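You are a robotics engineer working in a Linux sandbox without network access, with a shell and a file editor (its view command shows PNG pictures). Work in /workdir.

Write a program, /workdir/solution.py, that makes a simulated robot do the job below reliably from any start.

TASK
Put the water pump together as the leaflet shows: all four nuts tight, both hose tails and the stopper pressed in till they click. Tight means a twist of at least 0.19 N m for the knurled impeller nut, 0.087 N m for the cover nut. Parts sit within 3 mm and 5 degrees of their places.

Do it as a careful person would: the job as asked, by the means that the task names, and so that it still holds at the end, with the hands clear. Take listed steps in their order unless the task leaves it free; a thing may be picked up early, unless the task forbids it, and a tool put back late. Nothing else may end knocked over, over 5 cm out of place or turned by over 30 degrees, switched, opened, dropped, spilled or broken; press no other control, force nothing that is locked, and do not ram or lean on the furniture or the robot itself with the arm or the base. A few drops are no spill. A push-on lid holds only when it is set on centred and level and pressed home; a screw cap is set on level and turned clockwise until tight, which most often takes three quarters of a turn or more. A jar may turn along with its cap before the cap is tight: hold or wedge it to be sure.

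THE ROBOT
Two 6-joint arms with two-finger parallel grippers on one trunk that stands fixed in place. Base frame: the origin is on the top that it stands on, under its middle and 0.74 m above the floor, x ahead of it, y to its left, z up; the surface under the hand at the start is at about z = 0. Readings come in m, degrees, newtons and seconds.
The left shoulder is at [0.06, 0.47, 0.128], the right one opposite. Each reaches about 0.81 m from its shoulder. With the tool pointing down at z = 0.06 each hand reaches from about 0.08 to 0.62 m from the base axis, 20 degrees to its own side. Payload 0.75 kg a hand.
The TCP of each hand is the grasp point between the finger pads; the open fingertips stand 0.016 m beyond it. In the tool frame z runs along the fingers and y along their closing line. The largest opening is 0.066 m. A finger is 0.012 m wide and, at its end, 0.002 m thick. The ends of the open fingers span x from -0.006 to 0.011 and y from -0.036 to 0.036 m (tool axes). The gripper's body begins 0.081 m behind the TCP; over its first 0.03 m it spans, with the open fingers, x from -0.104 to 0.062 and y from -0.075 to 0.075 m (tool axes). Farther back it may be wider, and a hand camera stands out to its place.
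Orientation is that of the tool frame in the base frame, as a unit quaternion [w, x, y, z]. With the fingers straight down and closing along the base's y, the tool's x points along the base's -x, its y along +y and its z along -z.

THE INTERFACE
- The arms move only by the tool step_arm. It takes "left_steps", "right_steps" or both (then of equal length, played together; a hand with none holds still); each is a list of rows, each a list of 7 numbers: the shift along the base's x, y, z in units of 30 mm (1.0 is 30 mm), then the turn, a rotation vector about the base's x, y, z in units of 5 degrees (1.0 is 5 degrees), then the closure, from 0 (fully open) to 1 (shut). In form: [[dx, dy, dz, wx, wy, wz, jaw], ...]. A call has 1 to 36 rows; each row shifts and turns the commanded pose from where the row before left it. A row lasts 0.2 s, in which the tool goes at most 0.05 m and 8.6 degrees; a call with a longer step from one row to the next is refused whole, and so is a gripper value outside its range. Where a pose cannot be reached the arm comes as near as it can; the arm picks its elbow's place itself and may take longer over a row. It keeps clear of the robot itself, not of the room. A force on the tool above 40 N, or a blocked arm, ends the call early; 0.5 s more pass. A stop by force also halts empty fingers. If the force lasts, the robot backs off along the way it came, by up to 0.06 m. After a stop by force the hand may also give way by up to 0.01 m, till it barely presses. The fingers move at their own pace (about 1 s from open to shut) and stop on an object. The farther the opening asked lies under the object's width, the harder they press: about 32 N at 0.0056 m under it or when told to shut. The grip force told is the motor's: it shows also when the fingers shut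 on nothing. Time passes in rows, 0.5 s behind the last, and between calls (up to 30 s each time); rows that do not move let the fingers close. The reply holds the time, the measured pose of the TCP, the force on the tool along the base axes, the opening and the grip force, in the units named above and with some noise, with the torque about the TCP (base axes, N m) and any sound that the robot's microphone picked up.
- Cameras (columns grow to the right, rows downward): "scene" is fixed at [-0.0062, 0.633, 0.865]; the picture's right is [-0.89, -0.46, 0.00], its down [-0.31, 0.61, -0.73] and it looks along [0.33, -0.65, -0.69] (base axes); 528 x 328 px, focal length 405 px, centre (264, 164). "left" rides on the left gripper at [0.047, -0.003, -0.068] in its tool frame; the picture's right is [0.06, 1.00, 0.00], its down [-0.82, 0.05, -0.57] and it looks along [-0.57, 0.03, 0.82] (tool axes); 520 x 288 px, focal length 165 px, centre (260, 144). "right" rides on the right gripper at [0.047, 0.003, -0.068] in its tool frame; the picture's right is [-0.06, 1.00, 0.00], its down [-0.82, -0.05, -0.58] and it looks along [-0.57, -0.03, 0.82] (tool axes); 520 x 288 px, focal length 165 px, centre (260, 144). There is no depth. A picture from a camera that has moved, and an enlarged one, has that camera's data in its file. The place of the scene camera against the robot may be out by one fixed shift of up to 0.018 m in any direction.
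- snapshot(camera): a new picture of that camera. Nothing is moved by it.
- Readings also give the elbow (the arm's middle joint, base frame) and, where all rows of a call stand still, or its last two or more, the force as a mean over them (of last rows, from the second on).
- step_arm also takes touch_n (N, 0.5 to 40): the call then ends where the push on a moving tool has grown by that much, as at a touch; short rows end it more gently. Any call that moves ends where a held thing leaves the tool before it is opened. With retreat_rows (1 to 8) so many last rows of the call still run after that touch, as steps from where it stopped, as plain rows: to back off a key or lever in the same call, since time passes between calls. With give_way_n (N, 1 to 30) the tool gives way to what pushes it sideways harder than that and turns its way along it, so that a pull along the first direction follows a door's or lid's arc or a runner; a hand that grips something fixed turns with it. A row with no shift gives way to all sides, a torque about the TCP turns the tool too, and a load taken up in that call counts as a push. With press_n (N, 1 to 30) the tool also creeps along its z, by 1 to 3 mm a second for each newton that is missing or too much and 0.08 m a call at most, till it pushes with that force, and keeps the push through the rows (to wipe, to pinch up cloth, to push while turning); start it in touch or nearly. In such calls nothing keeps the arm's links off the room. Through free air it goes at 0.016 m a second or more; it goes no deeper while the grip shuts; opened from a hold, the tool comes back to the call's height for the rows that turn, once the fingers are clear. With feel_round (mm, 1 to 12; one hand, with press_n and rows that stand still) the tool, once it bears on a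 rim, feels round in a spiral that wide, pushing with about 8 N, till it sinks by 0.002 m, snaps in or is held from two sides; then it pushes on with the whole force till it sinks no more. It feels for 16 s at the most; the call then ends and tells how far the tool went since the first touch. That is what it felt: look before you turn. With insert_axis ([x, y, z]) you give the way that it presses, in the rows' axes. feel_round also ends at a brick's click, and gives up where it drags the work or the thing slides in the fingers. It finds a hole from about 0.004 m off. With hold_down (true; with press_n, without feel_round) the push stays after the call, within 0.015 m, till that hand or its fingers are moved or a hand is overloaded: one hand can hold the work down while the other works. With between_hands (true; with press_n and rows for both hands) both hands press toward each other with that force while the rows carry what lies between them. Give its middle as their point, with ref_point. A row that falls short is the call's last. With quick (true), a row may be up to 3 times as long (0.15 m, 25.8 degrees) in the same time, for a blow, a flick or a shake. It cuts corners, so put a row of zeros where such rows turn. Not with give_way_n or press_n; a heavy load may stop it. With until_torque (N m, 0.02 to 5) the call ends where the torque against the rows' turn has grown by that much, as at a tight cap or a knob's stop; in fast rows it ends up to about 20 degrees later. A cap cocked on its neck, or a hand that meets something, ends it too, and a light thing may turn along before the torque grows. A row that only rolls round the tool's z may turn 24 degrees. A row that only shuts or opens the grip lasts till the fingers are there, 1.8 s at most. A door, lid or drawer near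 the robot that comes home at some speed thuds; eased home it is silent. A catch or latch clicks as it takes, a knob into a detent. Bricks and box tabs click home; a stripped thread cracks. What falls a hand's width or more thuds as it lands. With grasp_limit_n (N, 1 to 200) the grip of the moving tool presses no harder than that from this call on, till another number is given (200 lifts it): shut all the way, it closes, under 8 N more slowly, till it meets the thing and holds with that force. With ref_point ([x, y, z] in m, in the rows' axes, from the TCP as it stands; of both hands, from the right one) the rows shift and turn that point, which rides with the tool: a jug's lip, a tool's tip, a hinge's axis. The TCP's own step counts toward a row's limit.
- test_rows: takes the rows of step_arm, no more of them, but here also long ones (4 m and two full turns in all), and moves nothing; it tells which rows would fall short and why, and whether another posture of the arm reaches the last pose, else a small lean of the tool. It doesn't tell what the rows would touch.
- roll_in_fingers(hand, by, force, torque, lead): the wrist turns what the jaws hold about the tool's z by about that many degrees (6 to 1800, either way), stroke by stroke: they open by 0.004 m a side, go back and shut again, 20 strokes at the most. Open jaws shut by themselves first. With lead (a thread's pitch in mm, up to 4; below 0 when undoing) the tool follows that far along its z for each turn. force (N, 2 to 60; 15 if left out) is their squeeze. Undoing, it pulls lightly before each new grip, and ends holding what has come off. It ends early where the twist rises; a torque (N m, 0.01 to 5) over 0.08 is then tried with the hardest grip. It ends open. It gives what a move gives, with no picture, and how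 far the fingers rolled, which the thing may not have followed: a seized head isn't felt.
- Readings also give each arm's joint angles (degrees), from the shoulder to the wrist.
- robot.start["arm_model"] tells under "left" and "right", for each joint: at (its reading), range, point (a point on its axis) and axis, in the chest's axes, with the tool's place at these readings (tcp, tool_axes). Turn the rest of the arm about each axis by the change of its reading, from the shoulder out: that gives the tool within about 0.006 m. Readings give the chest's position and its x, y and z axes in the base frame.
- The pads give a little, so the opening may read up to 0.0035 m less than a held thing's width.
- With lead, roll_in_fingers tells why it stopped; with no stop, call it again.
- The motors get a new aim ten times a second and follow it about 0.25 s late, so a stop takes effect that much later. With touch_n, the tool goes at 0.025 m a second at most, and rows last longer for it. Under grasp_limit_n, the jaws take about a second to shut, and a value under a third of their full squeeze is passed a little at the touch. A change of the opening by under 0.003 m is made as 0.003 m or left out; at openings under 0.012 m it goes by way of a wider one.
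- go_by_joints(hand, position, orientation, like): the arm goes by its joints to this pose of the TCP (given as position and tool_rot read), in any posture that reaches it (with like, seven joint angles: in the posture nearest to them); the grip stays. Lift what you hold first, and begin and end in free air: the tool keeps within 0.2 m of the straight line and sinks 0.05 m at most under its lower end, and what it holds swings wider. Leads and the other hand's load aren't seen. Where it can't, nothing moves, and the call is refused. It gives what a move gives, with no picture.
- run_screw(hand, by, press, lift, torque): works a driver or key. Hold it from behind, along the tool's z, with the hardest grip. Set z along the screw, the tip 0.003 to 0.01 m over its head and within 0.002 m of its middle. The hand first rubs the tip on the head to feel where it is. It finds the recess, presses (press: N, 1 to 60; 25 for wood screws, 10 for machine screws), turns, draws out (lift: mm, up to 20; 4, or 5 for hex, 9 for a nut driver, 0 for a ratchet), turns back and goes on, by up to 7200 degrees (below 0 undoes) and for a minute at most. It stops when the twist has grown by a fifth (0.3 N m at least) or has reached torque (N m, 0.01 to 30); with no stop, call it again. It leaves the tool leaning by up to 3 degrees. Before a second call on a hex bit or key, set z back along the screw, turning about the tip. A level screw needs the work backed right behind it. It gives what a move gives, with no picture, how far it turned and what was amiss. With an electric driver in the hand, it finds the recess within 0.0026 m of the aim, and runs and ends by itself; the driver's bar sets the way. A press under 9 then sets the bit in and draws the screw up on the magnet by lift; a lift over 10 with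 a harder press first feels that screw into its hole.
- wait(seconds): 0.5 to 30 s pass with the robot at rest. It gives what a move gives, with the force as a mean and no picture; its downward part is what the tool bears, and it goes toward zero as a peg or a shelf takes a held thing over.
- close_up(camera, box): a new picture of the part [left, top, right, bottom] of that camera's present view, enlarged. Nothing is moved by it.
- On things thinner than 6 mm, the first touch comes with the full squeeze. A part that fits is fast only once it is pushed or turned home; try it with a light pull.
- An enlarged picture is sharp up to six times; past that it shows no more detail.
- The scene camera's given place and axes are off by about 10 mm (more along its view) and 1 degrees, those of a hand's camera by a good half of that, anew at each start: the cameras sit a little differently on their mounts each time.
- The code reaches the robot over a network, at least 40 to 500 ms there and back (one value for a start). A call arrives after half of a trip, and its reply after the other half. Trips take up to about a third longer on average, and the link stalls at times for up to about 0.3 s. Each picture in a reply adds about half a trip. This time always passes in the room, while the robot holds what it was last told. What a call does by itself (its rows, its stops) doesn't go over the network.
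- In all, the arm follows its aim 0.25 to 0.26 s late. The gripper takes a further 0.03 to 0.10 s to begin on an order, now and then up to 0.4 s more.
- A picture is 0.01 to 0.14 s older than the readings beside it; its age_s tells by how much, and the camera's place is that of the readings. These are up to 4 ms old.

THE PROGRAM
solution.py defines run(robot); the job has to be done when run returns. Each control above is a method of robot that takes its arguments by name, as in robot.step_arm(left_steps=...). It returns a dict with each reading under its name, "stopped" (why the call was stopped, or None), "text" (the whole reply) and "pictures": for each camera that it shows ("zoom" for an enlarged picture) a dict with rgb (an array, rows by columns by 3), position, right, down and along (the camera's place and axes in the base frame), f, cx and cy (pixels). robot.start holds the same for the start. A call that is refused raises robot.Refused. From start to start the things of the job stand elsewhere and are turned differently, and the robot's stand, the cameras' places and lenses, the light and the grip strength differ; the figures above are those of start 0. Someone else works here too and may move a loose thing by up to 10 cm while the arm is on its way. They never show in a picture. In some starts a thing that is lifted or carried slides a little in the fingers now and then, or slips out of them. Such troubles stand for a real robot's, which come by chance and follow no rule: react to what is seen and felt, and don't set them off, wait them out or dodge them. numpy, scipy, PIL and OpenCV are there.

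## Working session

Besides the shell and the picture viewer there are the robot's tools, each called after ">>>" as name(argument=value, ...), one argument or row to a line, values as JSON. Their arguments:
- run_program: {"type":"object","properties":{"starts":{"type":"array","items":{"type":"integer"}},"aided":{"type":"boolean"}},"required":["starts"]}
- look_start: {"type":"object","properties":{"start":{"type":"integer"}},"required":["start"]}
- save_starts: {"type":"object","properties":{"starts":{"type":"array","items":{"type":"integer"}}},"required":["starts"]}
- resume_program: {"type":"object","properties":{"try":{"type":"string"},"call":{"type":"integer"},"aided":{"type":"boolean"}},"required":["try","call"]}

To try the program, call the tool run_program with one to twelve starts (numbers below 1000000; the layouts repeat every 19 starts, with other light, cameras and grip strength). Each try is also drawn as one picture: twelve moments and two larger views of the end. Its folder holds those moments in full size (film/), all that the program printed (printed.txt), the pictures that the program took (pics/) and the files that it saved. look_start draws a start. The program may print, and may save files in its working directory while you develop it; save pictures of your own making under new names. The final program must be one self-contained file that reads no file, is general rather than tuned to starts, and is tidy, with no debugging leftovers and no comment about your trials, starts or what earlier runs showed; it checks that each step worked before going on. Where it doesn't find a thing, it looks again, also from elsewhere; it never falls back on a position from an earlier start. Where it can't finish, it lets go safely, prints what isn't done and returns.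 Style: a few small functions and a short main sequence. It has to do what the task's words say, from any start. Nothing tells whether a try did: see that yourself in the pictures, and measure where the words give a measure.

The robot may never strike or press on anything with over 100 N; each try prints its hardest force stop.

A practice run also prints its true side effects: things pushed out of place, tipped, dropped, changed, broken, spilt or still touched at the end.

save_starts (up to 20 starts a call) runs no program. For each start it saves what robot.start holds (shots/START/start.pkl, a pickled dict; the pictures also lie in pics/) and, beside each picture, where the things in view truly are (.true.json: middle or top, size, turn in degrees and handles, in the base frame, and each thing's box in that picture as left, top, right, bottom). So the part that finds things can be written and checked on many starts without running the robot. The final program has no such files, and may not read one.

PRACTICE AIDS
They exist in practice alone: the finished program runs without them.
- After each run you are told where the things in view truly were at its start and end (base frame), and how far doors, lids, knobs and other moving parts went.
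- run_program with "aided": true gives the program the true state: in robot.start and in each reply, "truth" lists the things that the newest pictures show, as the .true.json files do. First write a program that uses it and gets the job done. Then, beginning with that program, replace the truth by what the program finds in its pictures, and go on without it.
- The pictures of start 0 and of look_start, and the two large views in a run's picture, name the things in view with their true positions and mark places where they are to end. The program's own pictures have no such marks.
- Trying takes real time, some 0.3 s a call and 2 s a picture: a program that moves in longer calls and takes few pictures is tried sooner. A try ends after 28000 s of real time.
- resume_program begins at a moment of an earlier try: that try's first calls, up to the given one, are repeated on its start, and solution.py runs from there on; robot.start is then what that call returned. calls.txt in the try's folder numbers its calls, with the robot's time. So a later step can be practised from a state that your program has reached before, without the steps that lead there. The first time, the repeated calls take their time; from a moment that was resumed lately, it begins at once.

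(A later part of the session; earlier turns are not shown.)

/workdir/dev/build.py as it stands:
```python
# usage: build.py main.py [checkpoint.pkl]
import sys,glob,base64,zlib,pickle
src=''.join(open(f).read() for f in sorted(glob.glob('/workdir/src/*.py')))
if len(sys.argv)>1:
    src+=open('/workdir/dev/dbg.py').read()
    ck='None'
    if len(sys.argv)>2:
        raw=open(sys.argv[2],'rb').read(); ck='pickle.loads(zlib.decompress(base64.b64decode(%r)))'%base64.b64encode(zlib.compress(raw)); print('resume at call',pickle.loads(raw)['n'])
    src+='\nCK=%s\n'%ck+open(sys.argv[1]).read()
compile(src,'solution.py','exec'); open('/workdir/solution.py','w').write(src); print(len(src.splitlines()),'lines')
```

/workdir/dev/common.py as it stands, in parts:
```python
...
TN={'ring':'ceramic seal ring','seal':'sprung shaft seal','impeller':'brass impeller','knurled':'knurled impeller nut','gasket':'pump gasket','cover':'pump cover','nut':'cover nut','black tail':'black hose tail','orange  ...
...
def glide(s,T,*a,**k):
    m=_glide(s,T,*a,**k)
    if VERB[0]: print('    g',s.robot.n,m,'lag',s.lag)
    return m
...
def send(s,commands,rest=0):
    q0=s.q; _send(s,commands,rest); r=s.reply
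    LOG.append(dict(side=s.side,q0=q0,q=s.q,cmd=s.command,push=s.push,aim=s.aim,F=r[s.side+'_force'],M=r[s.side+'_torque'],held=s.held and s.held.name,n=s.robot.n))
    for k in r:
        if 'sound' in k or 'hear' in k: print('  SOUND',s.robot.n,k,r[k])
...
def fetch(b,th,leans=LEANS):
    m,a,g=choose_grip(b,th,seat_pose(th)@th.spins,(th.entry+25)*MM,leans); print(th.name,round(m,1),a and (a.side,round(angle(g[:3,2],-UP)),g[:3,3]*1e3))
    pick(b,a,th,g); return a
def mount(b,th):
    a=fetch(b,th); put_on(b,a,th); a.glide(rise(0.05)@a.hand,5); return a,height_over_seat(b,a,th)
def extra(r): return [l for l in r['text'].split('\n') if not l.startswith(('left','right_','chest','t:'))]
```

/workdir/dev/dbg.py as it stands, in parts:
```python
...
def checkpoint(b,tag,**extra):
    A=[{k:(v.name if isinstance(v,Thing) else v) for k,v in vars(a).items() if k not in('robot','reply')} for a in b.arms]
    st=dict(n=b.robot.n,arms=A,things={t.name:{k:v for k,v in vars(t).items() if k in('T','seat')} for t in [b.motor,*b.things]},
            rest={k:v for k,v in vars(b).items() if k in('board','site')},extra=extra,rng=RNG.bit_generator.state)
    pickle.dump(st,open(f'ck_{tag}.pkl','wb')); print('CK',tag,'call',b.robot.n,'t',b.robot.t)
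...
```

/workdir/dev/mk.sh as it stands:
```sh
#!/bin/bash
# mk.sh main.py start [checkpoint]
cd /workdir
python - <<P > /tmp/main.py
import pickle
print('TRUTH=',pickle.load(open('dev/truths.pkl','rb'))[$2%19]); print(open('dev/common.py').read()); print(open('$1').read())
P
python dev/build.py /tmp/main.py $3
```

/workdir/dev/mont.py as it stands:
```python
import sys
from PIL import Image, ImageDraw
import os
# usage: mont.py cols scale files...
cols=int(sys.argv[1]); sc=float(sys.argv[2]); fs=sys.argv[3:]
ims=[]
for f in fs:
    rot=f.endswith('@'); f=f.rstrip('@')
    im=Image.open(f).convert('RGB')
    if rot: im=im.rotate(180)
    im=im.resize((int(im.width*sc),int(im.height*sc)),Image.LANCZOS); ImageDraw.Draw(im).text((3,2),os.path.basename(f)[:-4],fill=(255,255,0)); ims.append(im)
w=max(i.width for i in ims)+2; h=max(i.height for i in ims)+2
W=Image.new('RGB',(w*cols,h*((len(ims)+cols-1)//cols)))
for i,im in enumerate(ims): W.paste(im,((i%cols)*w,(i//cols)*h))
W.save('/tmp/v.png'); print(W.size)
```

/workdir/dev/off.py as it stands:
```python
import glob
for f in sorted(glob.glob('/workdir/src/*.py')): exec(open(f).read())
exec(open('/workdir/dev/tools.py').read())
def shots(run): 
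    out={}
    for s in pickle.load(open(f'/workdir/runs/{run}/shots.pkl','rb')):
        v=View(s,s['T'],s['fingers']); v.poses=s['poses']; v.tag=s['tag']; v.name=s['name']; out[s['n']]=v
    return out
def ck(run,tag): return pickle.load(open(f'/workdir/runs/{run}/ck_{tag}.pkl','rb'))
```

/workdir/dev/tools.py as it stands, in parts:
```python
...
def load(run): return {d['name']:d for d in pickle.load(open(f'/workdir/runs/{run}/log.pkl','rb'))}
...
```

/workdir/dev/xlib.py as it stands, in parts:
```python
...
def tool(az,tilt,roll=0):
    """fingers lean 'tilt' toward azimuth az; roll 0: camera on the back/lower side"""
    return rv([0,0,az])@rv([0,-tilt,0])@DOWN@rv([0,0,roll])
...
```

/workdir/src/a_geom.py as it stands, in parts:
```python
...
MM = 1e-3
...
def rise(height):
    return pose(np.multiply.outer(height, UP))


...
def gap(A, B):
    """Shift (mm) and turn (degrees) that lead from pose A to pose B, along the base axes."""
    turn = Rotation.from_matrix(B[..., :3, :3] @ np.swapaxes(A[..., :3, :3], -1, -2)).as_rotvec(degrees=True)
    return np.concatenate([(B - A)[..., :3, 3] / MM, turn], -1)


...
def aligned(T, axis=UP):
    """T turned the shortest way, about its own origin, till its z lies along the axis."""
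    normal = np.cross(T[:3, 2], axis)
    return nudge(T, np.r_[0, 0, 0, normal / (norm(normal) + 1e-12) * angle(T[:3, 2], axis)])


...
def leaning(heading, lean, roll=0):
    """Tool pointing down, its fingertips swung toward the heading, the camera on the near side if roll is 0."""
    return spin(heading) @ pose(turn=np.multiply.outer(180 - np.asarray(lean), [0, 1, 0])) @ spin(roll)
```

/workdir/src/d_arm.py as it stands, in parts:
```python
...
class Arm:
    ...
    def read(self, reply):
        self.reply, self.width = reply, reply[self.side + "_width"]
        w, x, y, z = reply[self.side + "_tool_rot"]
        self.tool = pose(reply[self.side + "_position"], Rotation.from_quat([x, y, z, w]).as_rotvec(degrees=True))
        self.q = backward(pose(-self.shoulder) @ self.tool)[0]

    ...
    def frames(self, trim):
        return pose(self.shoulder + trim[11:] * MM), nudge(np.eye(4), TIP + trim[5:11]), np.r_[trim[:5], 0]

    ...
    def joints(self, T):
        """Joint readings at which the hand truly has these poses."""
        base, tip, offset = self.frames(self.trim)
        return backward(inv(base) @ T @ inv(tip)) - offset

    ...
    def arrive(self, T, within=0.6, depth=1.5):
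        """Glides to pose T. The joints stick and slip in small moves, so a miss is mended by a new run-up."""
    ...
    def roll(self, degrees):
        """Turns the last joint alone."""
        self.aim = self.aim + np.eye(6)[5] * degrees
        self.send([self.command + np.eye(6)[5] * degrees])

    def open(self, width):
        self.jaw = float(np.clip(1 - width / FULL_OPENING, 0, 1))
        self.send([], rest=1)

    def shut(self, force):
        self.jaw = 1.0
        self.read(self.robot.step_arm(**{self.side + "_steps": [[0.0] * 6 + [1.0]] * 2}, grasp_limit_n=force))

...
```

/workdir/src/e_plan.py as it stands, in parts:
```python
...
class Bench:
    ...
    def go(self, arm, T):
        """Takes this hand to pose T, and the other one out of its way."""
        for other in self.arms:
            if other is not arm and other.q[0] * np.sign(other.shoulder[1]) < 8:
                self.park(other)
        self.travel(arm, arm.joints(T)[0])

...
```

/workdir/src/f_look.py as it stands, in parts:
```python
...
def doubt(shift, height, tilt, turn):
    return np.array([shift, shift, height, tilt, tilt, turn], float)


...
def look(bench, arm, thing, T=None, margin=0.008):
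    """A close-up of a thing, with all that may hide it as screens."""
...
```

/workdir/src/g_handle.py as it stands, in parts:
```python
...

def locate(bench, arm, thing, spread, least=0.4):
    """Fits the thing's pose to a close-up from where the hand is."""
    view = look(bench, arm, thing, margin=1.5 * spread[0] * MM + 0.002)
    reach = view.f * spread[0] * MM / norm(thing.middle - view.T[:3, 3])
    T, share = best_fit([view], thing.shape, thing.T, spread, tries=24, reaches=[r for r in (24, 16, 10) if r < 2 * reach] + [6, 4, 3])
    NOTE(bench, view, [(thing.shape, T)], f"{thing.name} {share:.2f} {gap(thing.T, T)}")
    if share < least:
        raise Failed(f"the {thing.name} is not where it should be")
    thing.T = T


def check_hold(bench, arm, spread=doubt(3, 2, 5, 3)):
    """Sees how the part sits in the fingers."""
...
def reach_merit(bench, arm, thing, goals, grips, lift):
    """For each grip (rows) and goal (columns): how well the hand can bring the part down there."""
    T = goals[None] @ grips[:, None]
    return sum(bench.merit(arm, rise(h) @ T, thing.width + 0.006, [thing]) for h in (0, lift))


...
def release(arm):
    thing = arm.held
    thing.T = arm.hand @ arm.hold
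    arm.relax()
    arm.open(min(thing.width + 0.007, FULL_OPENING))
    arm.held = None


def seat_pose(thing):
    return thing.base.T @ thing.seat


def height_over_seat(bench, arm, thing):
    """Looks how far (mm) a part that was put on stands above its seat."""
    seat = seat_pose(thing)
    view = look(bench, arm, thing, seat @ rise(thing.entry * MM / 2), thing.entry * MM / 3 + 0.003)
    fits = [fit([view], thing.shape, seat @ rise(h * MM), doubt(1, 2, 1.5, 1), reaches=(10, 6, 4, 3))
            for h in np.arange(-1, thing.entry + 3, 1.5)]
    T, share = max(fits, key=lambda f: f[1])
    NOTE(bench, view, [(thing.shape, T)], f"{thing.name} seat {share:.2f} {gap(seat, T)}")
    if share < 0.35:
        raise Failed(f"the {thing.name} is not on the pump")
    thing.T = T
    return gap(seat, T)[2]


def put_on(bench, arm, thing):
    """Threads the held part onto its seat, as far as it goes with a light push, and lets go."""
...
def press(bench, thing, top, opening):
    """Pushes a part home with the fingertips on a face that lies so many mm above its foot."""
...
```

View /tmp/v.png

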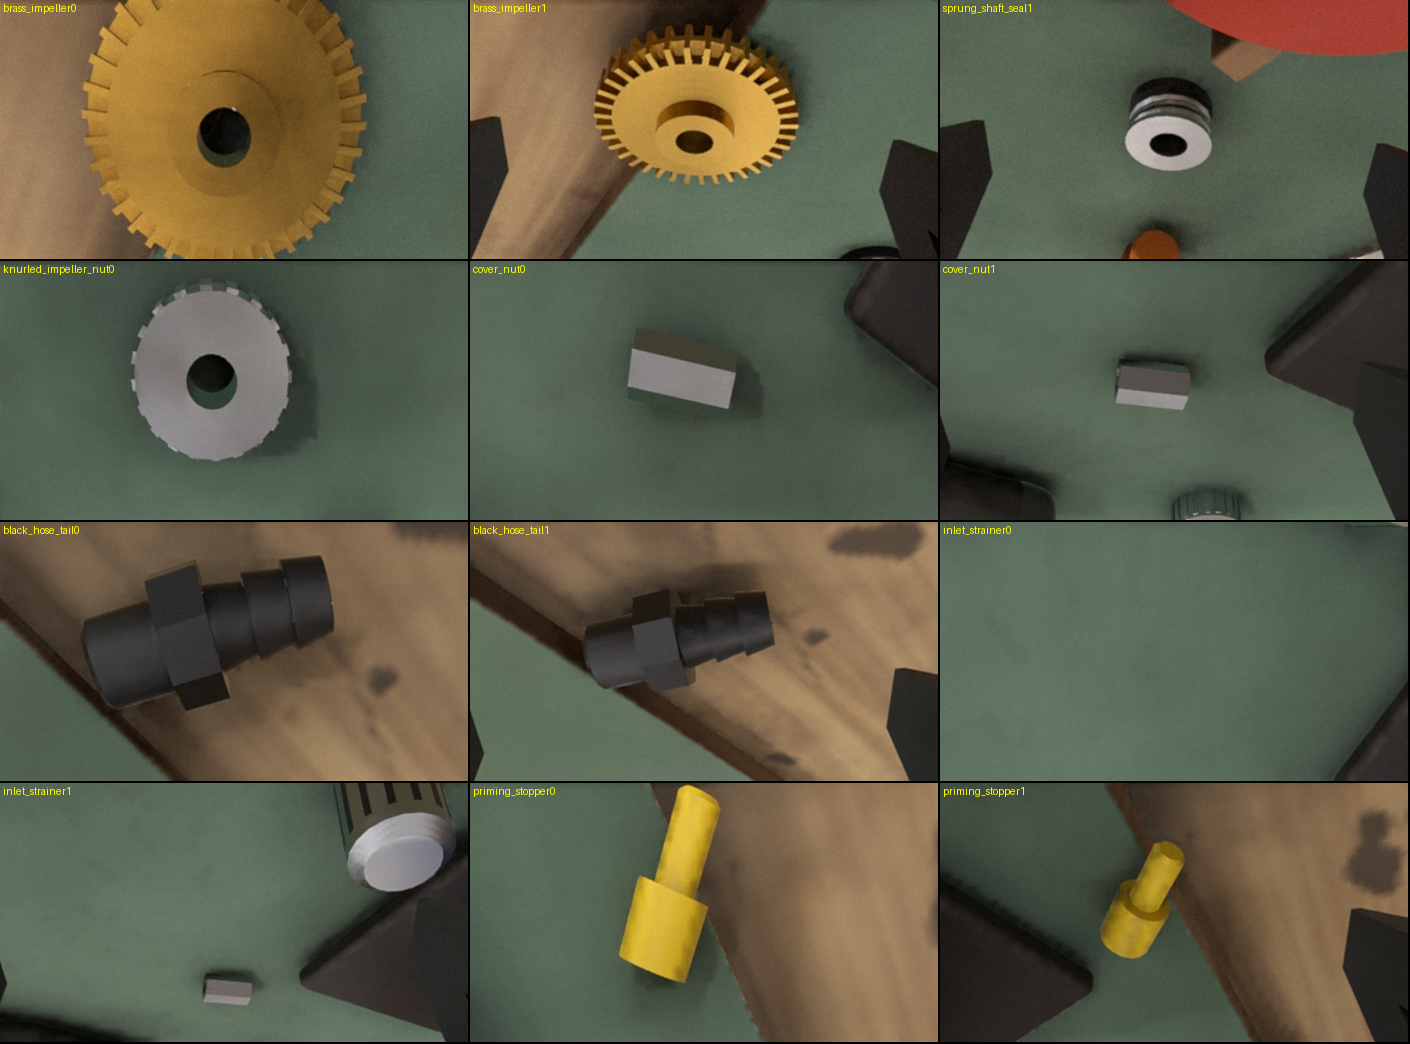

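```bash
cd /workdir/runs/025_start0 && python ../../dev/mont.py 2 1.4 s0141_impeller.png s0143_impeller.png s0122_seal.png s0138_seal.png; python - <<'E'
import pickle
T=pickle.load(open('/workdir/dev/truths.pkl','rb'))
for t in T[0]: print(t)
E
```

```text
(1460, 810)
{'name': 'ceramic seal ring', 'centre': [0.312, 0.094, 0.016], 'size': [0.03, 0.03, 0.009], 'yaw': -84.0, 'tilt': 0, 'foot_top_z': [0.012, 0.021]}
{'name': 'sprung shaft seal', 'centre': [0.438, 0.002, 0.019], 'size': [0.024, 0.024, 0.014], 'yaw': -85.0, 'tilt': 0, 'foot_top_z': [0.012, 0.026]}
{'name': 'brass impeller', 'centre': [0.202, 0.141, 0.019], 'size': [0.057, 0.057, 0.014], 'yaw': 12.0, 'tilt': 0, 'foot_top_z': [0.012, 0.026]}
{'name': 'pump gasket', 'centre': [0.4, 0.095, 0.026], 'size': [0.116, 0.116, 0.003], 'yaw': -90.0, 'tilt': 0, 'foot_top_z': [0.024, 0.027]}
{'name': 'pump cover', 'centre': [0.364, -0.424, 0.046], 'size': [0.116, 0.116, 0.068], 'yaw': -46.0, 'tilt': 0, 'foot_top_z': [0.012, 0.08]}
{'name': 'inlet strainer', 'centre': [0.369, -0.277, 0.028], 'size': [0.025, 0.025, 0.032], 'yaw': 25.0, 'tilt': 0, 'foot_top_z': [0.012, 0.044]}
{'name': 'knurled impeller nut', 'centre': [0.48, -0.179, 0.018], 'size': [0.026, 0.026, 0.011], 'yaw': 180.0, 'tilt': 0, 'foot_top_z': [0.012, 0.023]}
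{'name': 'cover nut', 'centre': [0.282, 0.016, 0.017], 'size': [0.01, 0.012, 0.018], 'yaw': -177.0, 'tilt': 90, 'foot_top_z': [0.012, 0.022]}
{'name': 'cover nut', 'centre': [0.422, -0.238, 0.017], 'size': [0.01, 0.012, 0.018], 'yaw': -177.0, 'tilt': 90, 'foot_top_z': [0.012, 0.022]}
{'name': 'cover nut', 'centre': [0.495, -0.133, 0.017], 'size': [0.01, 0.012, 0.018], 'yaw': -176.0, 'tilt': 90, 'foot_top_z': [0.012, 0.022]}
{'name': 'black hose tail', 'centre': [0.17, -0.347, 0.014], 'size': [0.027, 0.027, 0.05], 'yaw': 62.0, 'tilt': 90, 'foot_top_z': [-0.004, 0.031]}
{'name': 'orange hose tail', 'centre': [0.491, -0.069, 0.026], 'size': [0.027, 0.027, 0.05], 'yaw': 33.0, 'tilt': 90, 'foot_top_z': [0.011, 0.04]}
{'name': 'priming stopper', 'centre': [0.203, -0.145, 0.019], 'size': [0.014, 0.014, 0.03], 'yaw': 133.0, 'tilt': 90, 'foot_top_z': [0.01, 0.027]}
{'name': 'pump motor', 'centre': [0.33, -0.15, 0.098], 'size': [0.14, 0.14, 0.172], 'yaw': -90.0, 'tilt': 0, 'foot_top_z': [0.012, 0.184]}
{'name': 'pump work board', 'centre': [0.475, -0.15, 0.006], 'size': [0.7, 0.55, 0.012], 'yaw': -90.0, 'tilt': 0, 'foot_top_z': [0.0, 0.012]}
{'name': 'nut driver', 'centre': [0.5, -0.35, 0.027], 'size': [0.229, 0.034, 0.03], 'yaw': -90.0, 'tilt': 0, 'foot_top_z': [0.012, 0.042], 'handles': [[0.5, -0.282, 0.027]]}
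```

View /tmp/v.png

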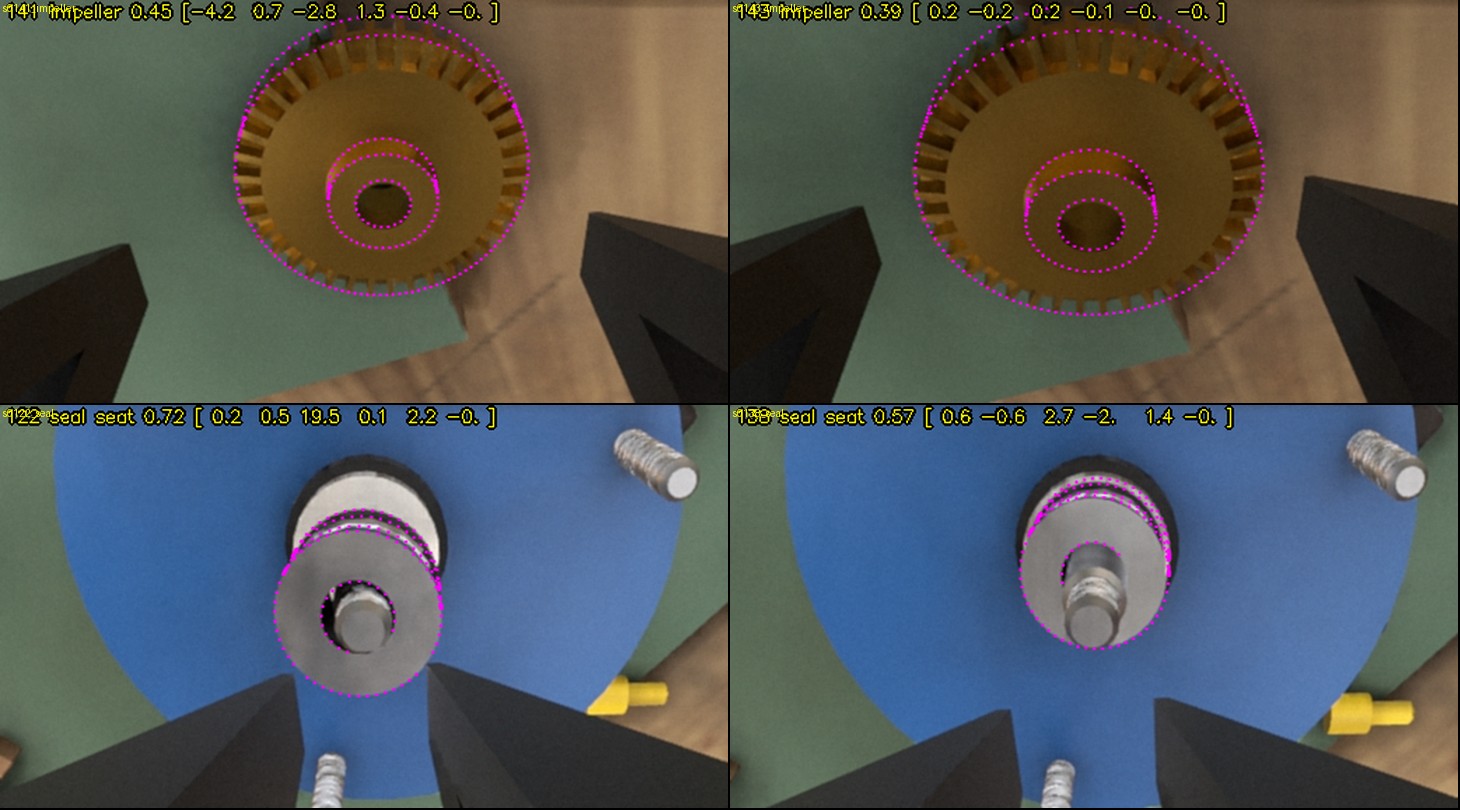

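```bash
cd /workdir && sed -i 's/def locate(bench, arm, thing, spread, least=0.4)/def locate(bench, arm, thing, spread, least=0.3)/; s/if share < 0.35:/if share < 0.25:/' src/g_handle.py && cat > dev/m6.py <<'E'
def main(b,T):
    T['seal'].T=seat_pose(T['seal'])
    a,h=mount(b,T['impeller']); checkpoint(b,'imp')
    if h>2: press(b,T['impeller'],14,0.014); checkpoint(b,'imp2')
    a=fetch(b,T['knurled']); checkpoint(b,'kpick')
    put_on(b,a,T['knurled']); a.glide(rise(0.04)@a.hand,5); height_over_seat(b,a,T['knurled']); checkpoint(b,'kput')
E
dev/mk.sh dev/m6.py 0 runs/025_start0/ck_seal.pkl; sed -n 136,139p runs/025_start0/calls.txt; python -c "
exec(open('dev/off.py').read())
c=ck('025_start0','seal')
for a in c['arms']: print(a['trim'])"
```

```text
resume at call 138
964 lines
136 231.1 s step_arm
137 236.7 s step_arm
138 236.9 s close_up
139 240.7 s step_arm
[-0.12 -0.29 -0.64  0.44  1.09  0.91 -0.12 -0.15  0.1   0.28 -2.89  0.14  0.89 -2.71]
[ 0.57  0.16 -0.5  -0.06 -0.01  1.6  -0.04 -0.24 -0.53  0.24 -2.48 -0.14 -0.89 -0.83]
```

>>> resume_program(
  try="025_start0",
  call=138,
)

```text
start 0: the program ran to its end; ended at 352 s after 63 calls; force stops 0; side effects: wet end lock is still touched; picture: runs/026_start0/film.png
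truly, at the start (base frame, m): ceramic seal ring middle [0.312, 0.094, 0.016], turned -84.0 degrees; sprung shaft seal middle [0.438, 0.002, 0.019], turned -85.0 degrees; brass impeller middle [0.202, 0.141, 0.019], turned 12.0 degrees; pump gasket middle [0.4, 0.095, 0.026], turned -90.0 degrees; pump cover middle [0.364, -0.424, 0.046], turned -46.0 degrees; inlet strainer middle [0.369, -0.277, 0.028], turned 25.0 degrees; knurled impeller nut middle [0.48, -0.179, 0.018], turned 180.0 degrees; cover nut middle [0.282, 0.016, 0.017], turned -177.0 degrees; cover nut middle [0.422, -0.238, 0.017], turned -177.0 degrees; cover nut middle [0.495, -0.133, 0.017], turned -176.0 degrees; black hose tail middle [0.17, -0.347, 0.014], turned 62.0 degrees; orange hose tail middle [0.491, -0.069, 0.026], turned 33.0 degrees; priming stopper middle [0.203, -0.145, 0.019], turned 133.0 degrees; pump motor middle [0.33, -0.15, 0.098], turned -90.0 degrees; pump work board middle [0.475, -0.15, 0.006], turned -90.0 degrees; nut driver middle [0.5, -0.35, 0.027], turned -90.0 degrees
truly, at the end (base frame, m): ceramic seal ring middle [0.33, -0.149, 0.141], turned -89.0 degrees; brass impeller middle [0.331, -0.15, 0.166], turned -1.0 degrees; pump gasket middle [0.4, 0.095, 0.026], turned -90.0 degrees; pump cover middle [0.364, -0.424, 0.046], turned -46.0 degrees; inlet strainer middle [0.369, -0.277, 0.028], turned 25.0 degrees; knurled impeller nut middle [0.33, -0.15, 0.216], turned 112.0 degrees; cover nut middle [0.282, 0.016, 0.017], turned -174.0 degrees; cover nut middle [0.422, -0.238, 0.017], turned -174.0 degrees; cover nut middle [0.495, -0.133, 0.017], turned -173.0 degrees; black hose tail middle [0.17, -0.347, 0.014], turned 62.0 degrees; orange hose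 tail middle [0.491, -0.069, 0.026], turned 33.0 degrees; priming stopper middle [0.203, -0.145, 0.019], turned 133.0 degrees; pump motor middle [0.33, -0.15, 0.098], turned -90.0 degrees; pump work board middle [0.475, -0.15, 0.006], turned -90.0 degrees; gasket rest middle [0.4, 0.095, 0.018], turned -90.0 degrees; nut driver middle [0.5, -0.35, 0.027], turned -90.0 degrees
impeller -4.3 ('right', 15, array([ 0.9, -0.5,  3.1]))
  141 impeller 0.46 [-4.   0.7 -2.8  1.2 -0.5 -0. ]
  143 impeller 0.40 [ 0.1 -0.2  0.2  0.   0.1  0. ]
  shut 0.0563 32.5 [-1.  -0.2 -0.2 -0.3  0.1 -0.2]
  147 impeller 0.43 [ 0.8  0.2  0.2 -0.4  0.   0. ]
  150 impeller 0.44 [ 0.3  0.8 -0.1  0.   0.   0. ]
  151 motor 0.90 [-0.   0.3 -0.  -0.2  0.2 -0.4]
  hover [-0.2 -0.3 -0.9 -0.1 -0.1 -0.2]
  lower 17 [-0.2  0.3  2.3  0.1  0.1  0.1] [1.9, 2.1, 2.8]
  lower 8 [ 0.3  0.4  0.6  0.3  0.2 -0. ] [1.7, 1.7, 3.4]
  lower -1 [-0.1 -0.1 -3.6  0.1  0.3 -0. ] [0.1, -2.0, 14.7]
  159 impeller seat 0.53 [ 0.1  0.2 -2.   1.9 -1.7  0. ]
CK imp call 159 t 271.9
knurled -4.3 ('right', 30, array([-1.7,  1. ,  4.5]))
  163 knurled 0.63 [-0.7  3.   2.1  0.7 -0.4  0. ]
  165 knurled 0.70 [-0.1  0.2 -0.4  0.6  0.3  0. ]
  shut 0.023 32.1 [-1.8  0.2 -0.2 -0.1  0.6  0.1]
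  169 knurled 0.78 [ 1.6  0.1 -0.   0.3  0.9  0. ]
CK kpick call 169 t 294.2
  173 knurled 0.82 [-0.5  0.  -0.5  0.2  0.3  0. ]
  174 motor 0.89 [ 0.1  0.1  0.1 -0.  -0.3  0.3]
  hover [ 0.1  0.2 -0.9  0.   0.1  0.1]
  lower 3 [-0.5  0.6 -5.3 -0.2  0.9 -0. ] [-3.9, 1.0, 15.8]
  181 knurled 0.83 [-0.5  0.3 -0.9  0.7 -0.2  0. ]
  182 motor 0.91 [ 0.  -0.1 -0.2  0.  -0.   0. ]
  hover [ 0.1  0.1 -0.4  0.1  0.2 -0.1]
  lower 3 [-0.7  0.3 -5.8 -0.1  0.7 -0.3] [-3.0, 2.3, 15.1]
  187 knurled 0.74 [-0.1  0.3 -0.6  0.2 -0.3  0. ]
  188 motor 0.90 [0.  0.2 0.  0.  0.1 0. ]
  hover [ 0.1 -0.4  0.1 -0.2 -0.  -0.2]
  lower 3 [-0.5  0.4 -5.7 -0.4  0.6 -0.2] [-3.5, 0.2, 15.7]
  193 knurled 0.78 [-0.1  0.3 -0.7  0.5 -0.9 -0. ]
  194 motor 0.94 [ 0.1  0.1 -0.1 -0.1 -0.  -0.1]
  hover [-0.2  0.2 -0.1  0.1 -0.2  0. ]
  lower 3 [-0.6  0.7 -5.6 -0.1  0.3  0.2] [-3.7, -0.2, 16.8]
Traceback (most recent call last):
  File "solution.py", line 947, in run
    try: main(*begin(robot))
         ~~~~^^^^^^^^^^^^^^^
  File "solution.py", line 963, in main
    put_on(b,a,T['knurled']); a.glide(rise(0.04)@a.hand,5); height_over_seat(b,a,T['knurled']); checkpoint(b,'kput')
    ~~~~~~^^^^^^^^^^^^^^^^^^
  File "solution.py", line 817, in put_on
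    raise Failed(f"the {thing.name} does not go on")
<run_path>.Failed: the knurled does not go on
```

```bash
cd /workdir && cat >> dev/common.py <<'E'
def tru(b,name,cam='scene'):
    r=b.robot.snapshot(camera=cam)
    return [(t['centre'],t['yaw'],t['tilt']) for t in r.get('truth',[]) if t['name']==name]
def axis_grip(a,T,h,turn,lean=0):
    """hand pose with roll axis on the z of T at height h (mm)"""
    tip=a.frames(a.trim)[1]
    return T@rise(h*MM)@leaning(turn,lean)@rise(-tip[2,3])@tip
E
cat > dev/m7.py <<'E'
def main(b,T):
    th=T['knurled']; a=b.arms[1]
    lift=(th.entry+25)*MM
    seats=th.seat@th.spins
    th.seat=seats[reach_merit(b,a,th,th.base.T@seats,inv(a.hold)[None],lift)[0].argmax()]
    over=lambda h: seat_pose(th)@rise(h*MM)@inv(a.hold)
    b.go(a,over(40)); a.glide(over(26),learn=.8); check_hold(b,a); locate(b,a,b.motor,doubt(2,2,1,1))
    print(a.arrive(over(12.5))); print(a.glide(over(6),3),a.reply['right_force'])
    release(a); a.glide(rise(0.04)@a.hand,5); print(height_over_seat(b,a,th),tru(b,TN['knurled'])); checkpoint(b,'kput')
    G=np.array([axis_grip(a,aligned(th.T),2.5,t) for t in range(0,360,10)])
    q=a.joints(G); g=G[np.abs(q[:,5]+30).argmin()]; print(a.joints(g))
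    a.open(0.036); b.go(a,rise(0.04)@g); a.glide(rise(0.02)@g,learn=.8); print(a.arrive(g)); checkpoint(b,'kat')
    for i in range(3):
        r=b.robot.roll_in_fingers(hand='right',by=360,force=15,torque=0.22,lead=1.25); a.read(r)
        print(extra(r),{k:v for k,v in r.items() if not k.startswith(('left','chest','text','pictures','truth'))})
        print(gap(g,a.hand),tru(b,TN['knurled']))
        look(b,a,th)
E
dev/mk.sh dev/m7.py 0 runs/026_start0/ck_kpick.pkl
```

```text
resume at call 169
982 lines
```

>>> resume_program(
  try="026_start0",
  call=169,
  aided=true,
)

```text
start 0: the program ran to its end; ended at 423 s after 33 calls; force stops 0; side effects: none; picture: runs/027_start0/film.png
truly, at the start (base frame, m): ceramic seal ring middle [0.312, 0.094, 0.016], turned -84.0 degrees; sprung shaft seal middle [0.438, 0.002, 0.019], turned -85.0 degrees; brass impeller middle [0.202, 0.141, 0.019], turned 12.0 degrees; pump gasket middle [0.4, 0.095, 0.026], turned -90.0 degrees; pump cover middle [0.364, -0.424, 0.046], turned -46.0 degrees; inlet strainer middle [0.369, -0.277, 0.028], turned 25.0 degrees; knurled impeller nut middle [0.48, -0.179, 0.018], turned 180.0 degrees; cover nut middle [0.282, 0.016, 0.017], turned -177.0 degrees; cover nut middle [0.422, -0.238, 0.017], turned -177.0 degrees; cover nut middle [0.495, -0.133, 0.017], turned -176.0 degrees; black hose tail middle [0.17, -0.347, 0.014], turned 62.0 degrees; orange hose tail middle [0.491, -0.069, 0.026], turned 33.0 degrees; priming stopper middle [0.203, -0.145, 0.019], turned 133.0 degrees; pump motor middle [0.33, -0.15, 0.098], turned -90.0 degrees; pump work board middle [0.475, -0.15, 0.006], turned -90.0 degrees; nut driver middle [0.5, -0.35, 0.027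], turned -90.0 degrees
truly, at the end (base frame, m): ceramic seal ring middle [0.331, -0.149, 0.141], turned -90.0 degrees; brass impeller middle [0.33, -0.15, 0.166], turned 0.0 degrees; pump gasket middle [0.4, 0.095, 0.026], turned -90.0 degrees; pump cover middle [0.364, -0.424, 0.046], turned -46.0 degrees; inlet strainer middle [0.369, -0.277, 0.028], turned 25.0 degrees; knurled impeller nut middle [0.33, -0.15, 0.185], turned 107.0 degrees; cover nut middle [0.282, 0.016, 0.017], turned -174.0 degrees; cover nut middle [0.422, -0.238, 0.017], turned -174.0 degrees; black hose tail middle [0.17, -0.347, 0.014], turned 62.0 degrees; orange hose tail middle [0.491, -0.069, 0.026], turned 34.0 degrees; priming stopper middle [0.203, -0.145, 0.019], turned 133.0 degrees; pump motor middle [0.33, -0.15, 0.098], turned -90.0 degrees; pump work board middle [0.475, -0.15, 0.006], turned -90.0 degrees; gasket rest middle [0.4, 0.095, 0.018], turned -90.0 degrees; nut driver middle [0.5, -0.35, 0.027], turned -90.0 degrees; pump leaflet middle [0.644, -0.02, 0.145], turned -90.0 degrees
  173 knurled 0.81 [-0.5  0.2 -0.3  0.4  0.1 -0. ]
  174 motor 0.91 [ 0.1 -0.   0.1  0.1 -0.3  0.4]
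[-0.   0.6  0.4  0.1  0.1  0. ]
[-0.4  0.  -2.3  0.   0.5  0.2] [-0.8, 1.9, 10.7]
  182 knurled seat 0.79 [-0.   0.   8.7 -0.1 -0.  -0. ]
8.697391467638427 [([0.33, -0.15, 0.186], 111.0, 0)]
CK kput call 183 t 323.7
[[ 49.6  23.   68.9   0.1  88.5 -30.3]]
[ 0.5  0.2 -1.4 -0.3  0.1  0. ]
CK kat call 193 t 342.2
['fingers rolled: 360.0', 'strokes: 3'] {'stopped': None, 't': 367.7, 'right_position': [0.3309, -0.1499, 0.202], 'right_tool_rot': [0.0, 0.764, 0.645, 0.003], 'right_force': [-1.7, -3.7, 0.5], 'right_mean force': [-1.74, -2.5, -0.25], 'right_torque': [-0.17, 0.12, 0.02], 'right_width': 0.0573, 'right_grip_force': 0.0, 'right_joint angles': [49.8, 11.5, 0.0, 80.1, 0.0, 88.0, 149.4], 'right_elbow': [0.1359, -0.38, 0.4101], 'fingers rolled': 360.0, 'strokes': 3}
[   1.6    9.6    1.7    0.8    0.7 -179.6] [([0.33, -0.15, 0.185], 107.0, 0)]
  STOP 197 roll_in_fingers the grip shut on nothing
['fingers rolled: 0.0', 'strokes: 0', 'stopped: the grip shut on nothing'] {'stopped': 'the grip shut on nothing', 't': 419.8, 'right_position': [0.3311, -0.1495, 0.2081], 'right_tool_rot': [0.0, -0.19, 0.982, 0.003], 'right_force': [0.2, -0.4, 0.2], 'right_mean force': [-0.43, -0.05, -0.42], 'right_torque': [0.04, -0.04, -0.01], 'right_width': 0.0, 'right_grip_force': 19.0, 'right_joint angles': [49.6, 11.7, 0.0, 78.7, 0.3, 89.5, 27.7], 'right_elbow': [0.1371, -0.3792, 0.4101], 'fingers rolled': 0.0, 'strokes': 0}
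[ -2.7   4.4   7.8   0.6   0.1 -58. ] [([0.33, -0.15, 0.185], 107.0, 0)]
  STOP 200 roll_in_fingers the jaws are shut, and hold nothing
['fingers rolled: 0.0', 'strokes: 0', 'stopped: the jaws are shut, and hold nothing'] {'stopped': 'the jaws are shut, and hold nothing', 't': 422.4, 'right_position': [0.3311, -0.1495, 0.2081], 'right_tool_rot': [0.0, -0.19, 0.982, 0.003], 'right_force': [-0.1, -0.3, -0.6], 'right_mean force': [-0.43, -0.39, -0.39], 'right_torque': [0.06, -0.11, 0.0], 'right_width': 0.0, 'right_grip_force': 18.5, 'right_joint angles': [49.6, 11.7, 0.0, 78.7, 0.3, 89.5, 27.7], 'right_elbow': [0.1371, -0.3792, 0.4101], 'fingers rolled': 0.0, 'strokes': 0}
[ -2.7   4.4   7.8   0.6   0.1 -58. ] [([0.33, -0.15, 0.185], 107.0, 0)]
```

```bash
cd /workdir && cat > dev/m7.py <<'E'
def twist(a): return -np.array(a.reply[a.side+'_torque'])@a.tool[:3,2]
def main(b,T):
    th=T['knurled']; a=b.arms[1]
    G=np.array([axis_grip(a,aligned(th.T),1.5,t) for t in range(0,360,10)])
    q=a.joints(G); g=G[np.abs(q[:,5]+90).argmin()]
    a.open(0.034); b.go(a,rise(0.04)@g); a.glide(rise(0.02)@g,learn=.8); print(a.arrive(g))
    for i in range(22):
        a.shut(200); w=a.width; t0=twist(a)
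        a.roll(180); t1=twist(a); F=a.reply['right_force']; lag=a.command[5]-a.q[5]
        a.open(0.033); a.roll(-180)
        left=a.glide(rise(-min(0.6*(i+1),8)*MM)@g)
        print(i,w,round(t0,2),round(t1,2),round(lag,1),F,left[:3],tru(b,TN['knurled']))
        if t1>0.27: break
    a.glide(rise(0.04)@a.hand,5); print(height_over_seat(b,a,th)); checkpoint(b,'knurl')
E
dev/mk.sh dev/m7.py 0 runs/027_start0/ck_kput.pkl; sed -n 181,184p runs/027_start0/calls.txt
```

```text
resume at call 183
979 lines
181 323.7 s step_arm
182 324.0 s close_up
183 324.3 s snapshot
184 325.2 s step_arm
```

>>> resume_program(
  try="027_start0",
  call=183,
  aided=true,
)

```text
start 0: the program ran to its end; ended at 449 s after 86 calls; force stops 0; side effects: none; picture: runs/028_start0/film.png
truly, at the start (base frame, m): ceramic seal ring middle [0.312, 0.094, 0.016], turned -84.0 degrees; sprung shaft seal middle [0.438, 0.002, 0.019], turned -85.0 degrees; brass impeller middle [0.202, 0.141, 0.019], turned 12.0 degrees; pump gasket middle [0.4, 0.095, 0.026], turned -90.0 degrees; pump cover middle [0.364, -0.424, 0.046], turned -46.0 degrees; inlet strainer middle [0.369, -0.277, 0.028], turned 25.0 degrees; knurled impeller nut middle [0.48, -0.179, 0.018], turned 180.0 degrees; cover nut middle [0.282, 0.016, 0.017], turned -177.0 degrees; cover nut middle [0.422, -0.238, 0.017], turned -177.0 degrees; cover nut middle [0.495, -0.133, 0.017], turned -176.0 degrees; black hose tail middle [0.17, -0.347, 0.014], turned 62.0 degrees; orange hose tail middle [0.491, -0.069, 0.026], turned 33.0 degrees; priming stopper middle [0.203, -0.145, 0.019], turned 133.0 degrees; pump motor middle [0.33, -0.15, 0.098], turned -90.0 degrees; pump work board middle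 [0.475, -0.15, 0.006], turned -90.0 degrees; nut driver middle [0.5, -0.35, 0.027], turned -90.0 degrees
truly, at the end (base frame, m): ceramic seal ring middle [0.324, -0.141, 0.141], turned -97.0 degrees; brass impeller middle [0.324, -0.142, 0.166], turned -8.0 degrees; pump gasket middle [0.4, 0.095, 0.026], turned -90.0 degrees; pump cover middle [0.364, -0.424, 0.046], turned -46.0 degrees; knurled impeller nut middle [0.324, -0.141, 0.179], turned 82.0 degrees; cover nut middle [0.282, 0.016, 0.017], turned -174.0 degrees; black hose tail middle [0.17, -0.347, 0.014], turned 62.0 degrees; orange hose tail middle [0.491, -0.069, 0.026], turned 33.0 degrees; priming stopper middle [0.203, -0.145, 0.019], turned 133.0 degrees; pump motor middle [0.324, -0.141, 0.098], turned -97.0 degrees; pump work board middle [0.475, -0.15, 0.006], turned -90.0 degrees; gasket rest middle [0.4, 0.095, 0.018], turned -90.0 degrees; nut driver middle [0.5, -0.35, 0.027], turned -90.0 degrees; pump leaflet middle [0.644, -0.02, 0.145], turned -90.0 degrees
[ 0.4  0.3 -2.2 -0.4  0.1 -0.1]
0 0.0234 -0.09 0.05 0.7 [3.1, 3.8, 0.3] [ 0.1  0.9 -0.7] [([0.33, -0.15, 0.186], -62.0, 0)]
1 0.023 -0.0 0.07 0.7 [1.6, 2.0, 0.4] [ 0.8  1.9 -0.1] [([0.33, -0.15, 0.185], 119.0, 0)]
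2 0.023 -0.0 0.02 0.9 [-0.3, 1.5, 0.2] [0.6 0.9 0. ] [([0.33, -0.15, 0.184], -60.0, 0)]
3 0.023 -0.04 0.04 0.7 [2.3, 3.2, -1.0] [0.9 0.9 0.7] [([0.33, -0.15, 0.184], 120.0, 0)]
4 0.023 0.02 0.05 0.8 [-2.5, -3.7, 0.2] [-0.1  0.3  0.8] [([0.33, -0.15, 0.183], -60.0, 0)]
5 0.023 -0.05 0.02 0.6 [4.9, 6.2, 5.4] [0.  0.8 1.3] [([0.33, -0.15, 0.182], 121.0, 0)]
6 0.023 -0.01 0.04 0.9 [0.4, 2.0, -0.5] [0.3 1.1 1.1] [([0.33, -0.15, 0.182], -59.0, 0)]
7 0.023 -0.07 0.05 0.6 [1.3, 2.3, 0.2] [0.3 0.3 1.4] [([0.33, -0.15, 0.181], 121.0, 0)]
8 0.023 0.01 0.05 0.6 [4.7, 5.0, 7.3] [-0.1  0.3  1.5] [([0.33, -0.15, 0.181], -60.0, 0)]
9 0.023 0.02 0.06 0.7 [1.2, 3.0, 0.6] [-0.6  1.2  1.5] [([0.33, -0.15, 0.18], 121.0, 0)]
10 0.023 -0.03 0.02 1.0 [3.7, 4.7, 3.4] [-0.2  0.9  1.4] [([0.33, -0.15, 0.179], -59.0, 0)]
11 0.023 0.03 0.14 0.9 [1.5, 2.3, -0.6] [-0.1  0.7  1.4] [([0.33, -0.15, 0.179], 121.0, 0)]
  STOP 269 step_arm stopped in row 9 (right hand): the held thing left the tool; the commanded pose is now the measured one
     ~~~~^^^^^^^^^^^^^^^
  File "solution.py", line 973, in main
    a.roll(180); t1=twist(a); F=a.reply['right_force']; lag=a.command[5]-a.q[5]
    ~~~~~~^^^^^
  File "solution.py", line 474, in roll
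    self.send([self.command + np.eye(6)[5] * degrees])
    ~~~~~~~~~^^^^^^^^^^^^^^^^^^^^^^^^^^^^^^^^^^^^^^^^^
  File "solution.py", line 919, in send
    q0=s.q; _send(s,commands,rest); r=s.reply
            ~~~~~^^^^^^^^^^^^^^^^^
  File "solution.py", line 422, in send
    raise Failed(f"the {self.side} arm was stopped: {self.reply['stopped']}")
<run_path>.Failed: the right arm was stopped: stopped in row 9 (right hand): the held thing left the tool; the commanded pose is now the measured one
```

```bash
cd /workdir && cat > dev/m7.py <<'E'
def twist(a,k='_torque'): return -np.array(a.reply[a.side+k])@a.tool[:3,2]
def main(b,T):
    th=T['knurled']; a=b.arms[1]
    G=np.array([axis_grip(a,aligned(th.T),1.0,t) for t in range(0,360,10)])
    q=a.joints(G); g=G[np.abs(q[:,5]+90).argmin()]
    a.open(0.034); b.go(a,rise(0.04)@g); a.glide(rise(0.02)@g,learn=.8); print(a.arrive(g))
    for i in range(11):
        a.shut(200); a.roll(180); a.open(0.033); a.roll(-180)
        left=a.glide(rise(-min(0.6*(i+1),8)*MM)@g)
    checkpoint(b,'knear',g=g)
    a.shut(200); a.roll(100)
    for i in range(30):
        a.roll(6); t1=twist(a); a.send([],rest=3); t2=twist(a)
        print(i,a.width,round(t1,2),round(t2,2),round(a.command[5]-a.q[5],2),a.reply['right_force'],tru(b,TN['knurled']),tru(b,'pump motor'))
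        if t1>0.42: break
    print([k for k in a.reply if 'mean' in k])
    a.open(0.033)
    a.glide(rise(0.04)@a.hand,5); print(height_over_seat(b,a,th)); checkpoint(b,'knurl')
E
dev/mk.sh dev/m7.py 0 runs/027_start0/ck_kput.pkl
```

```text
resume at call 183
983 lines
```

>>> resume_program(
  try="027_start0",
  call=183,
  aided=true,
)

```text
start 0: the program ran to its end; ended at 484 s after 140 calls; force stops 0; side effects: none; picture: runs/029_start0/film.png
truly, at the start (base frame, m): ceramic seal ring middle [0.312, 0.094, 0.016], turned -84.0 degrees; sprung shaft seal middle [0.438, 0.002, 0.019], turned -85.0 degrees; brass impeller middle [0.202, 0.141, 0.019], turned 12.0 degrees; pump gasket middle [0.4, 0.095, 0.026], turned -90.0 degrees; pump cover middle [0.364, -0.424, 0.046], turned -46.0 degrees; inlet strainer middle [0.369, -0.277, 0.028], turned 25.0 degrees; knurled impeller nut middle [0.48, -0.179, 0.018], turned 180.0 degrees; cover nut middle [0.282, 0.016, 0.017], turned -177.0 degrees; cover nut middle [0.422, -0.238, 0.017], turned -177.0 degrees; cover nut middle [0.495, -0.133, 0.017], turned -176.0 degrees; black hose tail middle [0.17, -0.347, 0.014], turned 62.0 degrees; orange hose tail middle [0.491, -0.069, 0.026], turned 33.0 degrees; priming stopper middle [0.203, -0.145, 0.019], turned 133.0 degrees; pump motor middle [0.33, -0.15, 0.098], turned -90.0 degrees; pump work board middle [0.475, -0.15, 0.006], turned -90.0 degrees; nut driver middle [0.5, -0.35, 0.027], turned -90.0 degrees
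truly, at the end (base frame, m): ceramic seal ring middle [0.331, -0.149, 0.141], turned -90.0 degrees; brass impeller middle [0.33, -0.15, 0.166], turned -2.0 degrees; pump gasket middle [0.4, 0.095, 0.026], turned -90.0 degrees; pump cover middle [0.364, -0.424, 0.046], turned -46.0 degrees; inlet strainer middle [0.369, -0.277, 0.028], turned 25.0 degrees; knurled impeller nut middle [0.33, -0.15, 0.179], turned 103.0 degrees; cover nut middle [0.282, 0.016, 0.017], turned -174.0 degrees; cover nut middle [0.422, -0.238, 0.017], turned -174.0 degrees; cover nut middle [0.495, -0.133, 0.017], turned -174.0 degrees; black hose tail middle [0.17, -0.347, 0.014], turned 62.0 degrees; orange hose tail middle [0.491, -0.069, 0.026], turned 34.0 degrees; priming stopper middle [0.203, -0.145, 0.019], turned 133.0 degrees; pump motor middle [0.33, -0.15, 0.098], turned -90.0 degrees; pump work board middle [0.475, -0.15, 0.006], turned -90.0 degrees; gasket rest middle [0.4, 0.095, 0.018], turned -90.0 degrees; nut driver middle [0.5, -0.35, 0.027], turned -90.0 degrees
[ 0.1  0.  -3.  -0.3  0.3  0. ]
CK knear call 250 t 433.9
0 0.023 0.01 0.07 0.71 [-2.8, -2.1, 0.6] [([0.33, -0.15, 0.179], -165.0, 0)] [([0.33, -0.15, 0.098], -90.0, 0)]
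1 0.023 0.04 0.02 0.7 [-2.2, -2.4, 0.9] [([0.33, -0.15, 0.179], -171.0, 0)] [([0.33, -0.15, 0.098], -90.0, 0)]
2 0.023 0.07 0.05 0.7 [0.9, 1.6, -0.1] [([0.33, -0.15, 0.179], -177.0, 0)] [([0.33, -0.15, 0.098], -90.0, 0)]
3 0.023 0.07 0.02 0.9 [-0.9, -2.2, 0.2] [([0.33, -0.15, 0.179], 177.0, 0)] [([0.33, -0.15, 0.098], -90.0, 0)]
4 0.023 0.03 0.02 0.24 [-0.7, -0.7, -1.0] [([0.33, -0.15, 0.179], 171.0, 0)] [([0.33, -0.15, 0.098], -90.0, 0)]
5 0.023 0.04 0.03 0.51 [-2.1, -1.1, 0.4] [([0.33, -0.15, 0.179], 165.0, 0)] [([0.33, -0.15, 0.098], -90.0, 0)]
6 0.023 0.03 0.05 0.75 [0.7, 2.7, 0.2] [([0.33, -0.15, 0.179], 159.0, 0)] [([0.33, -0.15, 0.098], -90.0, 0)]
7 0.023 0.04 0.03 0.61 [5.8, 6.2, 8.5] [([0.33, -0.15, 0.179], 153.0, 0)] [([0.33, -0.15, 0.098], -90.0, 0)]
8 0.023 0.08 0.06 0.42 [5.9, 6.1, 7.2] [([0.33, -0.15, 0.179], 146.0, 0)] [([0.33, -0.15, 0.098], -90.0, 0)]
9 0.023 0.05 0.07 0.46 [6.1, 6.5, 8.3] [([0.33, -0.15, 0.179], 140.0, 0)] [([0.33, -0.15, 0.098], -90.0, 0)]
10 0.023 0.02 0.06 0.47 [5.4, 5.6, 7.0] [([0.33, -0.15, 0.179], 134.0, 0)] [([0.33, -0.15, 0.098], -90.0, 0)]
11 0.023 0.06 0.09 0.67 [6.0, 6.8, 6.8] [([0.33, -0.15, 0.179], 129.0, 0)] [([0.33, -0.15, 0.098], -90.0, 0)]
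12 0.023 0.09 0.08 0.55 [6.1, 6.7, 7.0] [([0.33, -0.15, 0.179], 123.0, 0)] [([0.33, -0.15, 0.098], -90.0, 0)]
13 0.023 0.19 0.11 0.84 [5.7, 5.9, 7.7] [([0.33, -0.15, 0.179], 117.0, 0)] [([0.33, -0.15, 0.098], -90.0, 0)]
14 0.023 0.24 0.2 0.89 [6.0, 6.0, 7.7] [([0.33, -0.15, 0.179], 111.0, 0)] [([0.33, -0.15, 0.098], -90.0, 0)]
15 0.023 0.4 0.28 1.35 [1.1, 2.2, 4.0] [([0.33, -0.15, 0.179], 106.0, 0)] [([0.33, -0.15, 0.098], -90.0, 0)]
16 0.023 0.47 0.38 1.56 [2.6, 3.1, 3.0] [([0.33, -0.15, 0.179], 103.0, 0)] [([0.33, -0.15, 0.098], -90.0, 0)]
['left_mean force', 'right_mean force']
  323 knurled seat 0.70 [-0.3  0.9  0.6 -0.2 -0.4 -0. ]
0.6221493485046581
CK knurl call 323 t 483.5
```

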